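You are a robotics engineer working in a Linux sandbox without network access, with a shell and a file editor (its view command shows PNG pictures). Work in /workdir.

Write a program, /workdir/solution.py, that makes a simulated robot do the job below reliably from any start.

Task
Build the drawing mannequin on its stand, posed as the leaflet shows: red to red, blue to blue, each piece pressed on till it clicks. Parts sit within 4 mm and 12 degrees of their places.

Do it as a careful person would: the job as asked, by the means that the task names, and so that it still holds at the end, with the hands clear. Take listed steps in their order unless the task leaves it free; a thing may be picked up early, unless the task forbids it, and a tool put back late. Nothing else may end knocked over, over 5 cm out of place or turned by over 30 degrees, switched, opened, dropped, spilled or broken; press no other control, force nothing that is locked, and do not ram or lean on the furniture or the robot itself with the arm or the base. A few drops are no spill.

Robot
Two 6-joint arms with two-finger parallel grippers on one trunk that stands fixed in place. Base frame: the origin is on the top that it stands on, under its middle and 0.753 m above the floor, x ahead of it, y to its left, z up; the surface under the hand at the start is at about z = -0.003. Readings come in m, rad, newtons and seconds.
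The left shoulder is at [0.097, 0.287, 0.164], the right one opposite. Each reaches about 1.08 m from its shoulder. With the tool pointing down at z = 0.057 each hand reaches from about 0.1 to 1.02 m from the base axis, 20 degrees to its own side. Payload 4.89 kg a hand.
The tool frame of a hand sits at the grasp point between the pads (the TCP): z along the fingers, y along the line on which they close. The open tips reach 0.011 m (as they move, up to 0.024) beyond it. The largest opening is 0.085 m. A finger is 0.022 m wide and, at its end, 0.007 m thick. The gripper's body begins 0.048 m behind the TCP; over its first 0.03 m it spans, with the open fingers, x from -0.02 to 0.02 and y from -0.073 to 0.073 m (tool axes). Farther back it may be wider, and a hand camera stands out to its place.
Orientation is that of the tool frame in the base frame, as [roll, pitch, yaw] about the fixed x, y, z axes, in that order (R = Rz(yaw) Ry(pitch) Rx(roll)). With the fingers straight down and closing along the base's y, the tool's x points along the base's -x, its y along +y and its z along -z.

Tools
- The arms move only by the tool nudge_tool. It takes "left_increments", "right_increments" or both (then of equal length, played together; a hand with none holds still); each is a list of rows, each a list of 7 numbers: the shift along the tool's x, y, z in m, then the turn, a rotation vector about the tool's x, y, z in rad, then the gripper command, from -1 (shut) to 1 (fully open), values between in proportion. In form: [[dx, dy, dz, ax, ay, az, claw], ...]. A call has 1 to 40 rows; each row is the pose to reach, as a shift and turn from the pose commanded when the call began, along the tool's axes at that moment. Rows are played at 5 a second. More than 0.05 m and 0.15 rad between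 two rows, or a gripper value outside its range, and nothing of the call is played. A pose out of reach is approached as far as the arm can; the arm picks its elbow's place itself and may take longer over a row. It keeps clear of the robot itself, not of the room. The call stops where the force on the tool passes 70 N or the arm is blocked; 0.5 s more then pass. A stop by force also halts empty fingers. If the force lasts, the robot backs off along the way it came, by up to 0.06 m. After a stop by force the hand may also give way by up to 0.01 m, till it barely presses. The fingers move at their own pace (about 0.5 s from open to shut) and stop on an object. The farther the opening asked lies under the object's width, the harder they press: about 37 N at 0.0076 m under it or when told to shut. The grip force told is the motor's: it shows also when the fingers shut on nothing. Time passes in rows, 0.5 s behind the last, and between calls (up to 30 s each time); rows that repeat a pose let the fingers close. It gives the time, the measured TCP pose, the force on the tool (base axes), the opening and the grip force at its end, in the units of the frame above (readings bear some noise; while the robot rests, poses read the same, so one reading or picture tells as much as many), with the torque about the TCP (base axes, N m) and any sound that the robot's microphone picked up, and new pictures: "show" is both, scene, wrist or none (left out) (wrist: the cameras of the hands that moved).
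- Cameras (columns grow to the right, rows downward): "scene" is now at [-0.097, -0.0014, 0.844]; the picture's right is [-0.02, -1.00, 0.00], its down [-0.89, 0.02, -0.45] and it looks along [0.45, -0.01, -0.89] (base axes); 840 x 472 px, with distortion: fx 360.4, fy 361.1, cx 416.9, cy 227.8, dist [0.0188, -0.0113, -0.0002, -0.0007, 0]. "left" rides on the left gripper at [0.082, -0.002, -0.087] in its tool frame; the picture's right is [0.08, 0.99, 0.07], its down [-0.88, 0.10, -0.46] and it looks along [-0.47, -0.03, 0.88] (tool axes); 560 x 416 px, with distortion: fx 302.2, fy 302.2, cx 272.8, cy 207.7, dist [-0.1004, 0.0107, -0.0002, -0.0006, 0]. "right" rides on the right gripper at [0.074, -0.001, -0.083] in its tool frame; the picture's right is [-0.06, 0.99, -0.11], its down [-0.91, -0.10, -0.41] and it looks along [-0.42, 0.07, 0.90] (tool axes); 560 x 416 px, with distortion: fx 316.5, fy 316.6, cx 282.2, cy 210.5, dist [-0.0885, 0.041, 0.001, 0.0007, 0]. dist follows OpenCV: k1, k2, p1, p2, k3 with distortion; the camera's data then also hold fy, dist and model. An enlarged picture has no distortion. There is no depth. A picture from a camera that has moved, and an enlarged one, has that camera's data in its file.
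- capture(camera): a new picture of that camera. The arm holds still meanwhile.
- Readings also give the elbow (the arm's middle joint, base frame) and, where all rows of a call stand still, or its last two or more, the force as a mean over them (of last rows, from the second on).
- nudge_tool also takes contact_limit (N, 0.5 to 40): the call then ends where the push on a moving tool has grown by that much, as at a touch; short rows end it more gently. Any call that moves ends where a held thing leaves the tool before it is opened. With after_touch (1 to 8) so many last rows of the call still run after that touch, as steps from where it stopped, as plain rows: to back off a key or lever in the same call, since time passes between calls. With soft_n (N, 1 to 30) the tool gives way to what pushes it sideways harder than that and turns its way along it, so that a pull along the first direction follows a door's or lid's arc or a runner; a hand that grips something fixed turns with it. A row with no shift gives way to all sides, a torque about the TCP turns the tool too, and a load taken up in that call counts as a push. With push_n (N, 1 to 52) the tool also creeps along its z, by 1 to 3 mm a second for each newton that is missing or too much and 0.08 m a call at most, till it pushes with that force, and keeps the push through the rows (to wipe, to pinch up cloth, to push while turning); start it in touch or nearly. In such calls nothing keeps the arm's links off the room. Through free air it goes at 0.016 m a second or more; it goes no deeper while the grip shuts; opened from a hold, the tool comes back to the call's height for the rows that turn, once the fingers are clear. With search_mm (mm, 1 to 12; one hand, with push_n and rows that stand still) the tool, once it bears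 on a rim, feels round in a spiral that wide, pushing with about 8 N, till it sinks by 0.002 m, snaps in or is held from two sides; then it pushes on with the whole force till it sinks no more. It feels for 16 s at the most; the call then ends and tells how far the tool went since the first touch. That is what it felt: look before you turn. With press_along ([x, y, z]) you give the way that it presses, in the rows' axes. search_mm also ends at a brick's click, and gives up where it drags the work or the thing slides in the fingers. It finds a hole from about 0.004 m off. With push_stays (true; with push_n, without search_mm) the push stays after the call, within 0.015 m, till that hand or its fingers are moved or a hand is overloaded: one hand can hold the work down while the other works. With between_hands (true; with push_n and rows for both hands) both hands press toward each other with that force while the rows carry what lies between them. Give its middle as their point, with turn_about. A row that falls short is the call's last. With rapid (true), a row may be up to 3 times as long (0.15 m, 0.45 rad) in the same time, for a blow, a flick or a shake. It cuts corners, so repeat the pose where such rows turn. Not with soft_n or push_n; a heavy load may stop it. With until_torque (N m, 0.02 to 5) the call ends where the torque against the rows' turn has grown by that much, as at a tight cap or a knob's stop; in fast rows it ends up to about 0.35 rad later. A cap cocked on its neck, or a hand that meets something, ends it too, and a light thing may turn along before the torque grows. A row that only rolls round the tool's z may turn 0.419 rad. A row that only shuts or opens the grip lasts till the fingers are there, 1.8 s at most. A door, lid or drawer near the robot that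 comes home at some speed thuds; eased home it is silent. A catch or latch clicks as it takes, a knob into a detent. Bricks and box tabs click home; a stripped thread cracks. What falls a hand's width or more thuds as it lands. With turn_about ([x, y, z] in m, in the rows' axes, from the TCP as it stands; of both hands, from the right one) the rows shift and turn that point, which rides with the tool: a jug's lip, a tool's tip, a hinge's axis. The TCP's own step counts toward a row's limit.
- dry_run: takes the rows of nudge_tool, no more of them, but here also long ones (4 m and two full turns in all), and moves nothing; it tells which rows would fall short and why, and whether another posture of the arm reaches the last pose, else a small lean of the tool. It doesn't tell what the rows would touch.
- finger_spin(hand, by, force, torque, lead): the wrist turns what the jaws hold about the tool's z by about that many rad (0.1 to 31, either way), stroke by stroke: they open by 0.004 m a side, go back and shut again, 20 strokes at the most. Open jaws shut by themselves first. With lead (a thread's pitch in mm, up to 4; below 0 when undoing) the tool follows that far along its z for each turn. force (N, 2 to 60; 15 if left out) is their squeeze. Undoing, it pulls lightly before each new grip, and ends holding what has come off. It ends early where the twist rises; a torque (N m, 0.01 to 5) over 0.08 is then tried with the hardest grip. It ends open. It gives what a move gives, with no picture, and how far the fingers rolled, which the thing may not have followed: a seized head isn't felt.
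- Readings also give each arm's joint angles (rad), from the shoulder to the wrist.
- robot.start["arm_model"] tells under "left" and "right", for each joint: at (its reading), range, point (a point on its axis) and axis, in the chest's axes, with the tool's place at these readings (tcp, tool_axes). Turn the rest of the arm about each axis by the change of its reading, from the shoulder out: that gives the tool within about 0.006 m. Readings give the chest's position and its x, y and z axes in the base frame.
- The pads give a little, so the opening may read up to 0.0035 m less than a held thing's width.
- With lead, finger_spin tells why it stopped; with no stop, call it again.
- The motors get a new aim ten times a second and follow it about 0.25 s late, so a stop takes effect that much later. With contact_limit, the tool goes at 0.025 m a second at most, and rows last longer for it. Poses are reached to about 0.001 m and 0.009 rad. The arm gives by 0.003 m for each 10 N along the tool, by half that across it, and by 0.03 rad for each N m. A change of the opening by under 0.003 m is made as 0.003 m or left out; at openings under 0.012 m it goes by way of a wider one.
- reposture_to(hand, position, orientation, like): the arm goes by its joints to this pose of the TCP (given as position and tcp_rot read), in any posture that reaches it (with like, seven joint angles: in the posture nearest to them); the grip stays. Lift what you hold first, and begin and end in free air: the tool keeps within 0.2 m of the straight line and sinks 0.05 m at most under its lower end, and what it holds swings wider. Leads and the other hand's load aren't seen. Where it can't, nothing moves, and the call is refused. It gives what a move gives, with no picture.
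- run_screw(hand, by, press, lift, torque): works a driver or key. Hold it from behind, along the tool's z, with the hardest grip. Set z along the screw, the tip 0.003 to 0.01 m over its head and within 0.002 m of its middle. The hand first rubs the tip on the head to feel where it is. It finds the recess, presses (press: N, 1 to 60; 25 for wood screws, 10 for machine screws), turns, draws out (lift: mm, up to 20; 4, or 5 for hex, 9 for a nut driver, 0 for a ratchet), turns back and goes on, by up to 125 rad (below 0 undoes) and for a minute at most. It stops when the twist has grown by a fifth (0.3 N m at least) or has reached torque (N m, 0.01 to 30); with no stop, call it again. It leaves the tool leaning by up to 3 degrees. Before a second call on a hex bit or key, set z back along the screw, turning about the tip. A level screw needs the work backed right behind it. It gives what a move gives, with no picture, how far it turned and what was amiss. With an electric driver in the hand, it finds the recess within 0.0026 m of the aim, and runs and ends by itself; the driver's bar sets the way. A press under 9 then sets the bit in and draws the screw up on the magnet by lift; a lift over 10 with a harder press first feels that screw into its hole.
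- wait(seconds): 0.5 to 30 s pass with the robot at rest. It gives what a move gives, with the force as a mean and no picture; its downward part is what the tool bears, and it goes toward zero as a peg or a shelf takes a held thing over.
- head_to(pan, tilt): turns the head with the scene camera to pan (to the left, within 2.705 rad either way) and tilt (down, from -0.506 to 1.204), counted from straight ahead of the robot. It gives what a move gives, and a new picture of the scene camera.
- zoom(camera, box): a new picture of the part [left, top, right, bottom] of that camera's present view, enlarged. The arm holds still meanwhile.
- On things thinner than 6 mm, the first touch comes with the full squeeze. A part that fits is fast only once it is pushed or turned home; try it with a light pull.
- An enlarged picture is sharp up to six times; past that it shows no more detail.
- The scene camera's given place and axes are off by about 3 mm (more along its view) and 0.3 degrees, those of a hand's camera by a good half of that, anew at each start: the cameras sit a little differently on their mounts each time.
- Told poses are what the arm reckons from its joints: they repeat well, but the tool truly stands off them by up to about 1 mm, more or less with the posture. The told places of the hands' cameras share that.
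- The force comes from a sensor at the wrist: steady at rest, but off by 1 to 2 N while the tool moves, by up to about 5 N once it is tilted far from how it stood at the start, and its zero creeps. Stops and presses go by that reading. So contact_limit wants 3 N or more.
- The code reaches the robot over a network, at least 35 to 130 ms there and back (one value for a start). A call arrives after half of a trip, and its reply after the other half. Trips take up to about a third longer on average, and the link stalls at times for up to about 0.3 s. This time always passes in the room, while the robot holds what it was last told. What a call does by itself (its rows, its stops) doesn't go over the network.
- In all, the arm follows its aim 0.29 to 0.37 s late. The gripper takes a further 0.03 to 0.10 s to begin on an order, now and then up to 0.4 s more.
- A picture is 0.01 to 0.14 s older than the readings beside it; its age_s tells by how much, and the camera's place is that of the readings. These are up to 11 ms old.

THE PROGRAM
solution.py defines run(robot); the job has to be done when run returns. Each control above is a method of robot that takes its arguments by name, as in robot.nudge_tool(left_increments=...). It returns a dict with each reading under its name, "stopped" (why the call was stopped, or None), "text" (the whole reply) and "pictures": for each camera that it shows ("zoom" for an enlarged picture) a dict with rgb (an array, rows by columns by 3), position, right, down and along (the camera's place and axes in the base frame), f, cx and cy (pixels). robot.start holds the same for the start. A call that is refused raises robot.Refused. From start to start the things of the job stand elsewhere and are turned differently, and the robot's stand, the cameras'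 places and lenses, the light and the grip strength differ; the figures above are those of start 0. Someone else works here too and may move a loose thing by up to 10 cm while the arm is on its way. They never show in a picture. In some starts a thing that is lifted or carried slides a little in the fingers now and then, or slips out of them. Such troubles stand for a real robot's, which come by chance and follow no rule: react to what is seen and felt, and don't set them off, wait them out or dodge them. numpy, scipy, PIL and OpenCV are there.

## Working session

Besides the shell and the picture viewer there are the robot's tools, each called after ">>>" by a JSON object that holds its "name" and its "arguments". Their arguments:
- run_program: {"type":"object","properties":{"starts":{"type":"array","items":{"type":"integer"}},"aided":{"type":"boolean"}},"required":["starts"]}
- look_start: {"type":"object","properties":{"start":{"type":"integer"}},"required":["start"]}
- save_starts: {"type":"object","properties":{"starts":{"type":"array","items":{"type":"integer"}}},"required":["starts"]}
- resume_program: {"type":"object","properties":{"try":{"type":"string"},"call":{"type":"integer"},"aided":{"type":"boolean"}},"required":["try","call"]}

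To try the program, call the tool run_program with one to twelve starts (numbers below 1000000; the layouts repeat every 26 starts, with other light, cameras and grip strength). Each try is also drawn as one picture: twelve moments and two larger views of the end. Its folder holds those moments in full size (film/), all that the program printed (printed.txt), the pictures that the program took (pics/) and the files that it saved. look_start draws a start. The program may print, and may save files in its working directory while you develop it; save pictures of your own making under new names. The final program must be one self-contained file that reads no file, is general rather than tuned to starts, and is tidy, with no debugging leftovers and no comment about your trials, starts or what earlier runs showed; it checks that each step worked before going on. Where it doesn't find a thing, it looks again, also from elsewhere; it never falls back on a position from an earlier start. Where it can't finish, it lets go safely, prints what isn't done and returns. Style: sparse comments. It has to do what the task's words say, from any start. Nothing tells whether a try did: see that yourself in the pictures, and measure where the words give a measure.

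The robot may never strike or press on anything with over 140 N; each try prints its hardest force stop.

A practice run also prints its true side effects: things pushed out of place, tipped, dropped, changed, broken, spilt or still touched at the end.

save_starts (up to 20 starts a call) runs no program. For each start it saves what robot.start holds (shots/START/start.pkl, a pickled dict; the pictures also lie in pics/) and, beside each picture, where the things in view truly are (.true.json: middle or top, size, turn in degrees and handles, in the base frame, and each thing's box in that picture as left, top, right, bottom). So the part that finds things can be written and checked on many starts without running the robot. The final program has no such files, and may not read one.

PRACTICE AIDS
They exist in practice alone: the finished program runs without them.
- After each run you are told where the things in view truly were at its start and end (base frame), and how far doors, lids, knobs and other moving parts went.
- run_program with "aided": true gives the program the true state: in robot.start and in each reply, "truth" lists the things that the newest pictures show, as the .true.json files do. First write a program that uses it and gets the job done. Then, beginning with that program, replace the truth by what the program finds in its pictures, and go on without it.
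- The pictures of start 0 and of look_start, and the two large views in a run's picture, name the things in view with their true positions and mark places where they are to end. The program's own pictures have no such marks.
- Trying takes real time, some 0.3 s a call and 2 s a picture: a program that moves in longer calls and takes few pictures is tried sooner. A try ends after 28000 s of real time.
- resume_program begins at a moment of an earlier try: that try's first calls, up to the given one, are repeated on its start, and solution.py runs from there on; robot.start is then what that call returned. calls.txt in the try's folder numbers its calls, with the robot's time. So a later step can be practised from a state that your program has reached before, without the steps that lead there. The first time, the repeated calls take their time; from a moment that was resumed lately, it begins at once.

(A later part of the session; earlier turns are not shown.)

```bash
cd /workdir && wc -l src/*.py && cat src/00_geometry.py src/10_shapes.py src/12_kit.py src/14_shape.py
```

```text
   125 src/00_geometry.py
    61 src/10_shapes.py
    39 src/12_kit.py
    62 src/14_shape.py
   244 src/20_vision.py
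   159 src/30_body.py
   104 src/35_room.py
   267 src/40_rig.py
   281 src/45_find.py
   257 src/50_plans.py
   259 src/60_scout.py
   327 src/70_job.py
  2185 total
"""Builds the drawing mannequin on its stand."""
import contextlib
import copy
import functools
import heapq
import itertools
import re

import cv2
import numpy as np
from scipy.linalg import block_diag
from scipy.optimize import least_squares
from scipy.spatial import ConvexHull
from scipy.spatial.transform import Rotation

MM = 0.001
X, Y, Z = np.eye(3)
HANDS = ('left', 'right')
OTHER = {'left': 'right', 'right': 'left'}


class Trouble(Exception):
    """A step did not work; the caller may try it another way."""


class NoWay(Trouble):
    """A move was not begun."""


# ---------------------------------------------------------------- geometry

def norm(v):
    return np.linalg.norm(v, axis=-1)


def unit(v):
    v = np.asarray(v, float)
    return v / np.maximum(norm(v), 1e-12)[..., None]


def turn(vector):
    return Rotation.from_rotvec(vector).as_matrix()


def turn_of(matrix):
    return Rotation.from_matrix(matrix).as_rotvec()


def turn_onto(a, b):
    axis = np.cross(a, b)
    if norm(axis) < 1e-9:
        axis = np.cross(a, X if abs(a[0]) < 0.9 else Y) * 1e-9
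    return turn(unit(axis) * np.arctan2(norm(axis), np.dot(a, b)))


def frame(position=(0, 0, 0), axes=None):
    pose = np.eye(4)
    pose[:3, 3] = position
    if axes is not None:
        pose[:3, :3] = axes
    return pose


def inverse(pose):
    return frame(-pose[:3, :3].T @ pose[:3, 3], pose[:3, :3].T)


def apply(pose, points):
    return np.asarray(points) @ pose[:3, :3].T + pose[:3, 3]


def shifted(pose, shift):
    return frame(pose[:3, 3] + shift, pose[:3, :3])


def turned(pose, axes, about):
    return frame(about + axes @ (pose[:3, 3] - about), axes @ pose[:3, :3])


def between(a, b, share):
    way = turn_of(b[:3, :3] @ a[:3, :3].T)
    return frame(a[:3, 3] + share * (b[:3, 3] - a[:3, 3]), turn(way * share) @ a[:3, :3])


def apart(a, b):
    return norm(a[:3, 3] - b[:3, 3]), norm(turn_of(a[:3, :3].T @ b[:3, :3]))


def angle(a, b):
    return np.arccos(np.clip(np.dot(unit(a), unit(b)), -1, 1))


def heading(azimuth, elevation=0.0):
    return np.array([np.cos(azimuth) * np.cos(elevation), np.sin(azimuth) * np.cos(elevation),
                     np.sin(elevation)])


def azimuth_of(v):
    return np.arctan2(v[1], v[0])


def lattice(*values):
    return np.stack(np.meshgrid(*values, indexing='ij'), -1).reshape(-1, len(values)).astype(float)


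def corners(low, high):
    return lattice(*zip(low, high))


def spun(pose, by):
    return pose @ frame(axes=turn(by * Z))


def backed(tool, distance):
    return tool @ frame(-distance * Z)


def circle(count):
    return np.linspace(0, 2 * np.pi, count, endpoint=False)


def ramp(value, low, high):
    return np.clip((value - low) / (high - low), 0, 1)


# ---------------------------------------------------------------- shapes

def along_loop(loop, spacing):
    """Evenly spaced points on a closed polygon, and its direction at each."""
    steps = np.roll(loop, -1, 0) - loop
    ends = np.cumsum(norm(steps))
    at = np.arange(spacing / 2, ends[-1], spacing)
    side = np.searchsorted(ends, at)
    ways = unit(steps[side])
    return loop[side] + steps[side] - ways * (ends[side] - at)[:, None], ways


class Lump:
    """A convex piece of one colour."""

    def __init__(self, points, colour='wood'):
        self.points, self.colour = np.reshape(points, (-1, 3)), colour
        planes = ConvexHull(self.points).equations
        self.planes = planes[np.unique(planes[:, :3].round(2), axis=0, return_index=True)[1]]
        self.centre = (self.points.min(0) + self.points.max(0)) / 2
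        self.radius = norm(self.points - self.centre).max()

    def moved(self, pose):
        lump = copy.copy(self)
        lump.points, lump.centre, lump.planes = apply(pose, self.points), apply(pose, self.centre), self.planes @ inverse(pose)
        return lump

    def crossed(self, start, ends, margin):
        """Which of the segments from start to the ends meet this lump, grown by the margin."""
        ways = ends - start
        result = norm(np.cross(unit(ways), self.centre - start)) < self.radius + 2 * margin
        if result.any():
            rate = ways[result] @ self.planes[:, :3].T
            rate[np.abs(rate) < 1e-12] = 1e-12
            at = (margin - self.planes[:, :3] @ start - self.planes[:, 3]) / rate
            enter = np.where(rate < 0, at, 0).max(1)
            result[result] = np.maximum(enter, 0) < np.minimum(np.where(rate > 0, at, 1).min(1), 1)
        return result

    def distance(self, points):
        return (points @ self.planes[:, :3].T + self.planes[:, 3]).max(-1)

    def skin(self, spacing):
        low, high = self.points.min(0), self.points.max(0)
        grid = lattice(*(np.arange(a - spacing, b + spacing, spacing) for a, b in zip(low, high)))
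        ways = grid[np.abs(self.distance(grid)) < 0.6 * spacing] - self.centre
        depth = -(self.planes[:, :3] @ self.centre + self.planes[:, 3])
        return self.centre + ways / np.maximum((ways @ self.planes[:, :3].T / depth).max(1), 1e-6)[:, None]


def lathe(rings, at=(0, 0, 0), squareness=2.0, sides=32):
    """Points of rings (height, radius) or (height, half width, half depth) round an upright axis."""
    turns = circle(sides)
    x, y = (np.sign(v) * np.abs(v) ** (2 / squareness) for v in (np.cos(turns), np.sin(turns)))
    return np.array([np.c_[ring[1] * x, ring[-1] * y, np.full(sides, ring[0])] for ring in rings]) + at


def facets(rings):
    return np.stack([rings[:-1, :-1], rings[:-1, 1:], rings[1:, 1:], rings[1:, :-1]], 2).reshape(-1, 4, 3)


# Measures in mm. A part's origin is the mouth of its socket, z is up as it stands in the figure.
# Turned pieces are rings of (height, radius), oval ones of (height, half width, half depth).
KIT = {
    'peg': [(0, 2.9), (5.65, 2.9), (6.7, 1.95)],
    'stand': dict(turned=[[(-18.4, 56.2), (-17.3, 57.3), (-6.2, 57.35), (-2.66, 55.8), (0, 51.55)]],
                  pegs=[(-16.85, 0, 0), (16.85, 0, 0)], pad=(12.02, 0.82, -22.73)),
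    'foot': dict(sole=[(9.75, 4.9), (8.73, 7.09), (6.09, 8.13), (-19.8, 9.7), (-30.26, 6.35), (-32.5, 3.04)],
                 edge=[(0, 3.3), (1.1, 0.85), (3.1, 0), (8.6, 0), (10.3, 0.76), (11.2, 2.8)],
                 painted=[[(11, 6.3), (12.3, 7.0), (14.2, 7.36), (16.75, 6.89), (18.2, 5.96)]], pegs=[(0, 0, 18.3)]),
    'shin': dict(turned=[[(0, 6.2), (2, 6.64), (10, 7.05)],
                         [(9, 6.83), (24, 8.57), (29.88, 8.93), (35.72, 7.76), (37.28, 6.08)],
                         [(37, 5.9), (38.72, 7.23), (41.85, 7.92), (44.7, 7.23), (45.7, 6.2)]],
                 pegs=[(0, 0, 45.8)], ring=[(3.04, 6.87), (8.96, 7.03)]),
    'thigh': dict(turned=[[(0, 7.13), (2, 7.8), (26, 10.1), (32.53, 10.57), (38.59, 9.16), (40.15, 6.91)],
                          [(39.76, 6.65), (41.59, 8.06), (44.1, 8.51), (46.57, 7.6), (47.55, 6.4)]],
                  pegs=[(0, 0, 47.7)], ring=[(3.03, 8.03), (8.9, 8.47)]),
    'hip': dict(turned=[[(0, 23.72, 13.19), (2.37, 26.41, 14.46), (8.94, 26.89, 14.72), (17.88, 24.39, 13.29),
                         (23.76, 18.79, 10.38), (25.7, 5, 3)]],
                squareness=2.58, pegs=[(0, 0, 25.8)]),
    'waist': dict(turned=[[(0, 8.0), (2.8, 10.2), (7.9, 11.34), (12.9, 10.25), (15.85, 7.9)]], pegs=[(0, 0, 15.95)]),
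    'chest': dict(turned=[[(0, 12.89, 8.8), (2.03, 14.23, 9.81), (18.1, 18.13, 12.55), (28.82, 20.4, 13.81),
                           (38.25, 17.12, 11.69), (41.45, 10.7, 6.85)]],
                  squareness=2.0, pegs=[(0, 0, 41.6)], shoulder=(30.6, 0, 28.74),
                  cup=[(-9.97, 2.85), (-7.43, 6.43), (-4.02, 8.06), (0, 8.35)],
                  strut=[(16, -3.4, 21.2), (26, 3.4, 26.1)]),
    'neck': dict(turned=[[(0, 7.32), (2, 7.32), (4, 6.76)], [(3, 6.77), (13, 6.7), (13.95, 6.25)]],
                 pegs=[(0, 0, 14.05)]),
    'head': dict(turned=[[(0, 6.42), (3.02, 8.93), (10.03, 11.43), (18.05, 12.89), (24.89, 12.46), (30.78, 9.89),
                          (34.26, 5.43), (35.17, 1)]], pegs=[]),
    'arm': dict(turned=[[(0, 6.49), (2.41, 7.86), (5.66, 8.86), (10.76, 8.48), (14.79, 5.68), (16.22, 1)]],
                elbow=[(-14.9, 5.0), (-11.68, 6.98), (-7.27, 7.53), (-2.73, 7.0), (0, 5.82)],
                shaft=[(6, 4.7), (12.06, 6.83), (20.11, 7.18), (33.93, 6.07), (39, 4.35)], shaft_height=7.42,
                pegs=[(43.5, 0, 14.9)], ring=[(3, 8.0), (7, 8.8), (11, 8.3)]),
    'forearm': dict(turned=[[(0, 6.09), (2, 6.87), (10, 7.52), (24, 6.56), (32.86, 5.15), (35.12, 3.76)],
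                            [(34.72, 4.03), (37.9, 5.85), (43.79, 7.17), (49.74, 6.51), (53.52, 3.98), (54.69, 1)]],
                    pegs=[], ring=[(3.05, 7.16), (8.96, 7.47)]),
}


class Shape:
    """A part as convex lumps, with its paint, its pegs and the seams that show on it."""

    def __init__(self, kind, colour, scale):
        spec, size = KIT[kind], scale * MM
        self.kind, self.colour = kind, colour
        self.round = kind in ('shin', 'thigh', 'waist', 'neck', 'head', 'forearm')
        self.spacing = (2.0 if kind == 'stand' else 1.0) * MM
        self.pegs = np.reshape(spec['pegs'], (-1, 3))
        pieces = [(lathe(rings, squareness=spec.get('squareness', 2), sides=96 if kind == 'stand' else 32), 'wood')
                  for rings in spec.get('turned', [])]
        paint, seams = [], []
        if 'ring' in spec:
            band = lathe(spec['ring'])
            paint.append((facets(band[:, np.r_[:32, 0]]), colour))
            seams += [(loop, None) for loop in band if self.round]
        if kind == 'stand':
            radius, heel, toe = spec['pad']
            pad = lathe([(0, radius)], sides=46)[0] @ turn(Z * np.pi / 46).T
            pad[:, 1] += np.where(pad[:, 1] > 0, heel, toe)
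            paint += [(pad[None] + peg, side) for peg, side in zip(self.pegs, ('red', 'blue'))]
            seams += [(pad + peg, Z) for peg in self.pegs]
        elif kind == 'foot':
            sole = np.array([(x, y, 0) for y, x in spec['sole']] + [(-x, y, 0) for y, x in spec['sole'][::-1]])
            inward = unit(np.cross(np.roll(sole, -1, 0) - sole, Z))
            inward = unit(inward + np.roll(inward, 1, 0))
            pieces.append((np.array([sole + inset * inward + height * Z for height, inset in spec['edge']]), 'wood'))
            pieces.append((lathe(spec['painted'][0]), colour))
        elif kind == 'hip':
            paint += [(facets(pieces[0][0][:-1, np.r_[-3:4] + k]), side) for k, side in ((16, 'red'), (0, 'blue'))]
        elif kind == 'chest':
            for flip, side in (([-1, 1, 1], 'red'), ([1, 1, 1], 'blue')):
                self.pegs = np.r_[self.pegs, [np.multiply(spec['shoulder'], flip)]]
                pieces += [(corners(*spec['strut']) * flip, 'wood'), (lathe(spec['cup'], self.pegs[-1]), side)]
        elif kind == 'arm':
            pieces.append((lathe(spec['shaft'])[..., ::-1] + spec['shaft_height'] * Z, 'wood'))
            pieces.append((lathe(spec['elbow'], self.pegs[0]), 'wood'))
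        pieces += [(lathe(KIT['peg'], peg, sides=16), 'metal') for peg in self.pegs]
        self.pegs = self.pegs * size
        self.lumps = [Lump(points * size, tone) for points, tone in pieces]
        self.paint = [(polygons * size, tone) for polygons, tone in paint]
        self.seams = []
        for loop, normal in seams:
            points, ways = along_loop(loop * size, self.spacing)
            self.seams.append((points, ways, unit(points * [1, 1, 0]) if normal is None else 0 * points + normal))
        self.points = np.concatenate([lump.points for lump in self.lumps])
        self.centre = (self.points.min(0) + self.points.max(0)) / 2
        self.radius = norm(self.points - self.centre).max()
        self.skin = np.concatenate([lump.skin(2.5 * self.spacing) for lump in self.lumps])
        self.balls = np.array([(*lump.centre, lump.radius) for lump in self.lumps])
        if kind == 'stand':
            self.balls = size * np.array([(*(40 * heading(k) - 12 * Z), 22) for k in circle(10)] + [(0, 0, -20, 33)])

    def joined(self, others):
        """This shape with (shape, pose) others fixed to it, for looking at them as one."""
        whole = copy.copy(self)
        whole.lumps = self.lumps + [lump.moved(pose) for shape, pose in others for lump in shape.lumps]
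        whole.seams = self.seams + [(apply(pose, points), ways @ pose[:3, :3].T, normals @ pose[:3, :3].T)
                                    for shape, pose in others for points, ways, normals in shape.seams]
        return whole
```

```bash
cd /workdir && cat src/70_job.py
```

```text
# ---------------------------------------------------------------- the job

HOVER = 0.013


class Job:
    def __init__(self, robot):
        self.room = Room()
        self.rig = Rig(robot, self.room)
        self.scout, self.planner = Scout(self.rig, self.room), Planner(self.rig, self.room)
        self.holder = self.hold = None

    # ---- holding

    def note_hold(self, part, hand, hold):
        """Notes which hand holds the part, if any, and the part's pose in that tool's frame."""
        self.holder, self.hold = hand, hold
        self.rig.load = {name: np.zeros((0, 4)) for name in HANDS}
        if hand:
            part.pose, part.sure = None, 0.0
            self.rig.load[hand] = np.c_[apply(hold, part.shape.balls[:, :3]), part.shape.balls[:, 3]]

    def held_pose(self):
        return self.rig.pose(self.holder) @ self.hold

    def held_guess(self, part, swing=0.0):
        tool = self.rig.pose(self.holder)
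        pads = apply(tool, (tip_reach(self.rig.opening(self.holder)) - 5 * MM) * Z)
        guess = Guess(part.shape, turned(self.held_pose(), turn(swing * tool[:3, 1]), pads), 3 * MM, 0.3, 0.3)
        closing = np.outer(tool[:3, 1], tool[:3, 1])
        guess.belief += block_diag(closing / (1 * MM) ** 2, (np.eye(3) - closing) / 0.04 ** 2)
        return guess

    def check_hold(self, part, both=False):
        """Sees how the part sits in the fingers. Gives its pose as the last camera sees it, if it is made out."""
        rig, hand, best = self.rig, self.holder, (0, None, None)
        if rig.opening(hand) < 4 * MM:
            raise Trouble(f'the {part.name} is not in the hand')
        centre = apply(self.held_pose(), part.shape.centre)
        views = [rig.zoom(name, centre, part.shape.radius + 0.01) for name in (hand, OTHER[hand])[:1 + both]]
        for swing in (0, 0.25, -0.25, 0.5, -0.5, 0.8, -0.8, 1.1, -1.1, 1.4, -1.4):
            guess = self.held_guess(part, swing)
            shifts = fit([guess], views, 2.5 * MM, np.array([0.01, 0.7])[:len(views)] * MM)
            count = sum(len(edges.points) for edges in guess.edges)
            if count > 45 and guess.support > max(best[0] + 0.05, 0.5 if swing == 0 else 0.65):
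                best = guess.support, guess.pose, shifts[-1]
            if best[0] > 0.75 or (swing == 0 and count <= 45 and not both):
                break
        if best[0]:
            self.note_hold(part, hand, inverse(rig.pose(hand)) @ best[1])
            return shifted(best[1], best[2])
        if both:
            raise Trouble(f'the {part.name} cannot be made out in the fingers')

    def move(self, hand, goal, speed=0.1, **options):
        stopped = self.rig.reach(hand, goal, speed, **options)
        if stopped:
            raise Trouble(f'the {hand} arm {stopped}')

    def close_in(self, hand, tool):
        """Brings the open fingers round a part, and back if they meet something on the way."""
        rig, start = self.rig, self.rig.pose(hand)
        if rig.reach(hand, tool, 0.025, contact_limit=6):
            if apart(rig.pose(hand), tool)[0] > 2.5 * MM:
                rig.reach(hand, start)
                raise Trouble(f'the {hand} fingers met something')
            touch = rig.pose(hand)
            rig.reach(hand, backed(touch, 5 * MM))
            rig.reach(hand, backed(touch, 1.2 * MM))

    def let_go(self, hand):
        self.rig.grip(hand, min(self.rig.opening(hand) + RELEASE, FULL_OPENING))

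    def withdraw(self, hand, way=None):
        tool = self.rig.pose(hand)
        self.move(hand, self.rig.first_free(hand, tool, -tool[:3, 2] if way is None else way, 0.04, True), 0.08)

    # ---- picking up

    def pick(self, part):
        rig = self.rig
        if part.sure < 0.7:
            self.scout.search([part])
        if part.sure == 0:
            raise Trouble(f'the {part.name} is not to be found')
        plan = next(self.planner.plans(part, part.pose), None)
        views = self.scout.measure(part, plan[1] if plan else HANDS[int(part.centre[1] < 0)])
        for _, hand, tool, width, opening in itertools.islice(self.planner.plans(part, part.pose), 10):
            rig.grip(hand, opening)
            try:
                rig.travel(hand, rig.first_free(hand, tool, -tool[:3, 2], 0.04), [tool])
                break
            except NoWay:
                continue
        else:
            raise Trouble(f'the {part.name} cannot be gripped where it lies')
        grasp = inverse(part.pose) @ tool
        rear = apply(inverse(grasp), part.shape.points)[:, 2].min()
        self.move(hand, backed(tool, tip_reach(opening) - rear + 0.01))
        self.scout.refine(part, views + [rig.zoom(hand, part.centre, part.shape.radius + 0.01)])
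        self.close_in(hand, part.pose @ grasp)
        rig.grip(hand, 0)
        if abs(rig.opening(hand) - width) > 3 * MM:
            rig.grip(hand, max(opening, min(rig.opening(hand) + RELEASE, FULL_OPENING)))
            self.withdraw(hand)
            raise Trouble(f'the fingers missed the {part.name}')
        hold = inverse(rig.pose(hand)) @ part.pose
        self.note_hold(part, hand, shifted(hold, -(hold @ grasp)[1, 3] * Y))
        self.withdraw(hand, Z)

    def put_down(self, part):
        """Lays the part on a free spot of the board, to take it anew."""
        rig, hand = self.rig, self.holder
        for pose in self.planner.layings(part, hand, self.hold, *self.scout.free_spots(part.shape.radius)):
            tool = pose @ inverse(self.hold)
            try:
                rig.travel(hand, rig.first_free(hand, tool, Z, 0.04), [tool])
                break
            except NoWay:
                continue
        else:
            raise NoWay(f'there is no spot for the {part.name}')
        self.move(hand, shifted(tool, 0.015 * Z))
        rig.reach(hand, shifted(tool, -3 * MM * Z), 0.012, contact_limit=4)
        part.pose, part.sure = self.held_pose(), 0.75
        self.note_hold(part, None, None)
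        self.let_go(hand)
        self.withdraw(hand)

    # ---- from hand to hand

    def hand_over(self, part, tool, width):
        """Passes the part to the other hand, which takes it with the given grasp."""
        rig, giver, taker = self.rig, self.holder, OTHER[self.holder]
        relative = self.hold @ tool
        rig.grip(taker, min(width + 0.008, FULL_OPENING))
        for meeting in itertools.islice(self.planner.meetings(giver, relative, width), 0, 24, 4):
            try:
                rig.travel(giver, meeting)
                rig.travel(taker, rig.first_free(taker, meeting @ relative, -(meeting @ relative)[:3, 2], 0.04, True),
                           alone=True)
                break
            except NoWay:
                continue
        else:
            raise NoWay('the hands cannot meet')
        rear = apply(inverse(tool), part.shape.points)[:, 2].min()
        for near in (False, True):
            if near:
                self.move(taker, backed(pose @ tool, tip_reach(width) - rear + 0.01))
            pose = self.check_hold(part, both=True)
            distance, swing = apart(pose @ tool, meeting @ relative)
            if distance > 4 * MM or swing > 0.1:
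                return self.withdraw(taker)
        self.close_in(taker, pose @ tool)
        hold = inverse(rig.pose(taker)) @ pose
        rig.grip(taker, 0)
        if abs(rig.opening(taker) - width) > 3 * MM:
            rig.grip(taker, min(max(width, rig.opening(taker)) + RELEASE, FULL_OPENING))
            self.withdraw(taker)
            raise Trouble(f'the {taker} fingers missed the {part.name}')
        self.note_hold(part, taker, shifted(hold, -(hold @ tool)[1, 3] * Y))
        self.let_go(giver)
        self.withdraw(giver)

    # ---- pressing on

    def sight(self, part, views):
        """Measures the held part and the pegs under it in views, the first from the holding hand."""
        room, hand = self.room, self.holder
        bases = list(dict.fromkeys(base for base, _ in part.bases))
        slack = np.r_[0.01 * MM, np.full(len(views) - 1, 0.7 * MM)]
        part.pose = self.held_pose()
        seen = self.scout.follow_figure(views, slack)
        part.pose = None
        guesses = [self.held_guess(part)] + [Guess(base.shape, base.pose, 0.7 * MM, 0.01, 0.03) for base in bases]
        fit(guesses, views, 1.2 * MM, slack, room.bodies(bases[0].centre, 0.1, bases))
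        if not seen or min(guess.support for guess in guesses) < 0.45:
            raise Trouble(f'the {part.name} and its peg are not seen as expected')
        self.note_hold(part, hand, inverse(self.rig.pose(hand)) @ guesses[0].pose)
        for base, guess in zip(bases, guesses[1:]):
            base.pose = guess.pose

    def push(self, hand, limit, lowest):
        """Presses straight down by steps till a click is heard, the force is reached or the TCP is that low,
        and lets up again. Tells whether it clicked."""
        rig = self.rig
        start, free = rig.pose(hand), self.unloaded
        bias = rig.aim[hand] @ inverse(start)
        give = start[:3, :3] @ np.diag([0.17, 0.17, 0.33]) @ start[:3, :3].T * MM
        for _ in range(20):
            force = rig.force(hand) - free
            if rig.clicks or force[2] > limit or norm(force[:2]) > 8 + 0.2 * force[2] or rig.pose(hand)[2, 3] < lowest:
                break
            rig.line(hand, shifted(rig.aim[hand], give @ (force * [0.4, 0.4, 0] - 6.5 * Z)), 0.01)
        self.deepest = rig.pose(hand)[2, 3]
        rig.line(hand, bias @ rig.pose(hand), 0.02)
        return rig.clicks > 0

    def seat(self, part, pose):
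        """Lines the held part up over its peg, sets it on and presses it home."""
        rig, room, hand, observer = self.rig, self.room, self.holder, OTHER[self.holder]
        spin, planned = inverse(room.place(part)) @ pose, self.hold

        def tool_at(height):
            return shifted(room.place(part) @ spin @ inverse(self.hold), height * Z)

        def watch(earlier):
            q = joint_angles(hand, [tool_at(HOVER), tool_at(0), tool_at(0.06), backed(tool_at(0), 0.06)])[0]
            things = [(part.shape, shifted(pose, HOVER * Z)), (part.bases[0][0].shape, part.bases[0][0].pose)]
            self.scout.watch(observer, things, pose[:3, 3] + HOVER * Z, q, earlier)

        def view(name):
            return rig.zoom(name, (apply(self.held_pose(), part.shape.centre) + pose[:3, 3]) / 2, 0.055)

        rig.travel(hand, rig.first_free(hand, tool_at(0), Z, 0.035), [tool_at(0)])
        rig.grip(observer, FULL_OPENING)
        watch([])
        self.check_hold(part, both=True)
        distance, swing = apart(planned, self.hold)
        if distance > 4 * MM or swing > 0.12:
            return
        self.sight(part, [view(hand), view(observer)])
        for attempt in range(4):
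            self.move(hand, tool_at(HOVER + 6 * MM), 0.06)
            views = [view(hand), view(observer)]
            with contextlib.suppress(NoWay):
                watch(views[1:])
            self.sight(part, views + [view(observer)])
            self.move(hand, tool_at(HOVER - 3 * MM), 0.03)
            self.unloaded, rig.clicks, home = rig.force(hand), 0, tool_at(0)[2, 3]
            rig.reach(hand, tool_at(0), 0.01, contact_limit=5)
            if rig.pose(hand)[2, 3] > home + 3 * MM:
                self.push(hand, 4, home + 3 * MM)
            if rig.pose(hand)[2, 3] < home + 3.5 * MM:
                break
        else:
            self.withdraw(hand, Z)
            raise Trouble(f'the {part.name} does not go onto its peg')
        part.built = self.push(hand, 13, home - 1 * MM)
        self.note_hold(part, None, None)
        part.pose, part.sure = room.place(part) @ spin, 1.0
        self.let_go(hand)
        self.withdraw(hand)
        if not part.built:
            self.inspect(part)
            self.press(part, hand)
        self.inspect(part)

    def inspect(self, part):
        """Measures a part on the figure from where the hands are, and tells how far it is off its place."""
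        rig, room = self.rig, self.room
        views = [rig.zoom(hand, part.centre, 0.055) for hand in HANDS
                 if rig.lenses[hand].shows(rig.lenses[hand].project(part.centre, rig.camera(hand)), 20)]
        self.scout.follow_figure(views, 0.5 * MM)
        place = room.place(part)
        guess = Guess(part.shape, place, 1.5 * MM, 0.05, 0.1)
        fit([guess], views, 1.5 * MM, 0.3 * MM, room.bodies(part.centre, 0.1, [part]))
        if guess.support > 0.5:
            part.pose = guess.pose

    def press(self, part, hand):
        """Presses a part that sits loosely on its peg home with the shut finger tips."""
        rig = self.rig
        cost, tool = self.planner.pressing(part, hand)
        if tool is None:
            hand = OTHER[hand]
            cost, tool = self.planner.pressing(part, hand)
        rig.grip(hand, 0)
        rig.travel(hand, rig.first_free(hand, tool, Z, 0.02), [tool])
        self.move(hand, shifted(tool, 8 * MM * Z))
        self.unloaded, rig.clicks = rig.force(hand), 0
        rig.reach(hand, tool, 0.01, contact_limit=5)
        part.built = self.push(hand, 50, tool[2, 3] - 4 * MM)
        self.withdraw(hand)
        if not part.built:
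            raise RuntimeError(f'the {part.name} does not click')

    # ---- the whole

    def bring(self, part):
        """Takes the held part a step nearer to its place."""
        hand, planner = self.holder, self.planner
        self.check_hold(part)
        cost, pose = planner.seating_as_held(part, hand, self.hold)
        takers = planner.takers(part, OTHER[hand])
        costs = planner.handovers(part, inverse(self.hold), self.rig.opening(hand), takers) if takers else []
        for k in np.argsort(costs)[:8]:
            if costs[k] + 0.7 < cost:
                try:
                    return self.hand_over(part, takers[0][k], planner.grasps(part).widths[takers[1][k]])
                except NoWay:
                    continue
        if pose is None:
            return self.put_down(part)
        self.seat(part, pose)

    def recover(self, part):
        """Takes stock after a step has failed, and frees the hands."""
        rig = self.rig
        rig.state = rig.robot.wait(seconds=1.0)
        if self.holder and rig.opening(self.holder) < 4 * MM:
            self.note_hold(part, None, None)
        for hand in sorted(HANDS, key=lambda name: name == self.holder):
            if rig.clearance(hand, rig.joints(hand))[0] < 0:
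                with contextlib.suppress(Trouble):
                    self.withdraw(hand, Z if hand == self.holder else None)

    def fit_on(self, part):
        for _ in range(14):
            try:
                self.bring(part) if self.holder else self.pick(part)
            except Trouble as trouble:
                print(f'Trying again: {trouble}')
                self.recover(part)
            if part.built:
                return
        raise Trouble(f'the {part.name} could not be fitted')

    def build(self):
        self.scout.set_up()
        for part in self.room.parts[1:]:
            self.fit_on(part)


def run(robot):
    Job(robot).build()
```

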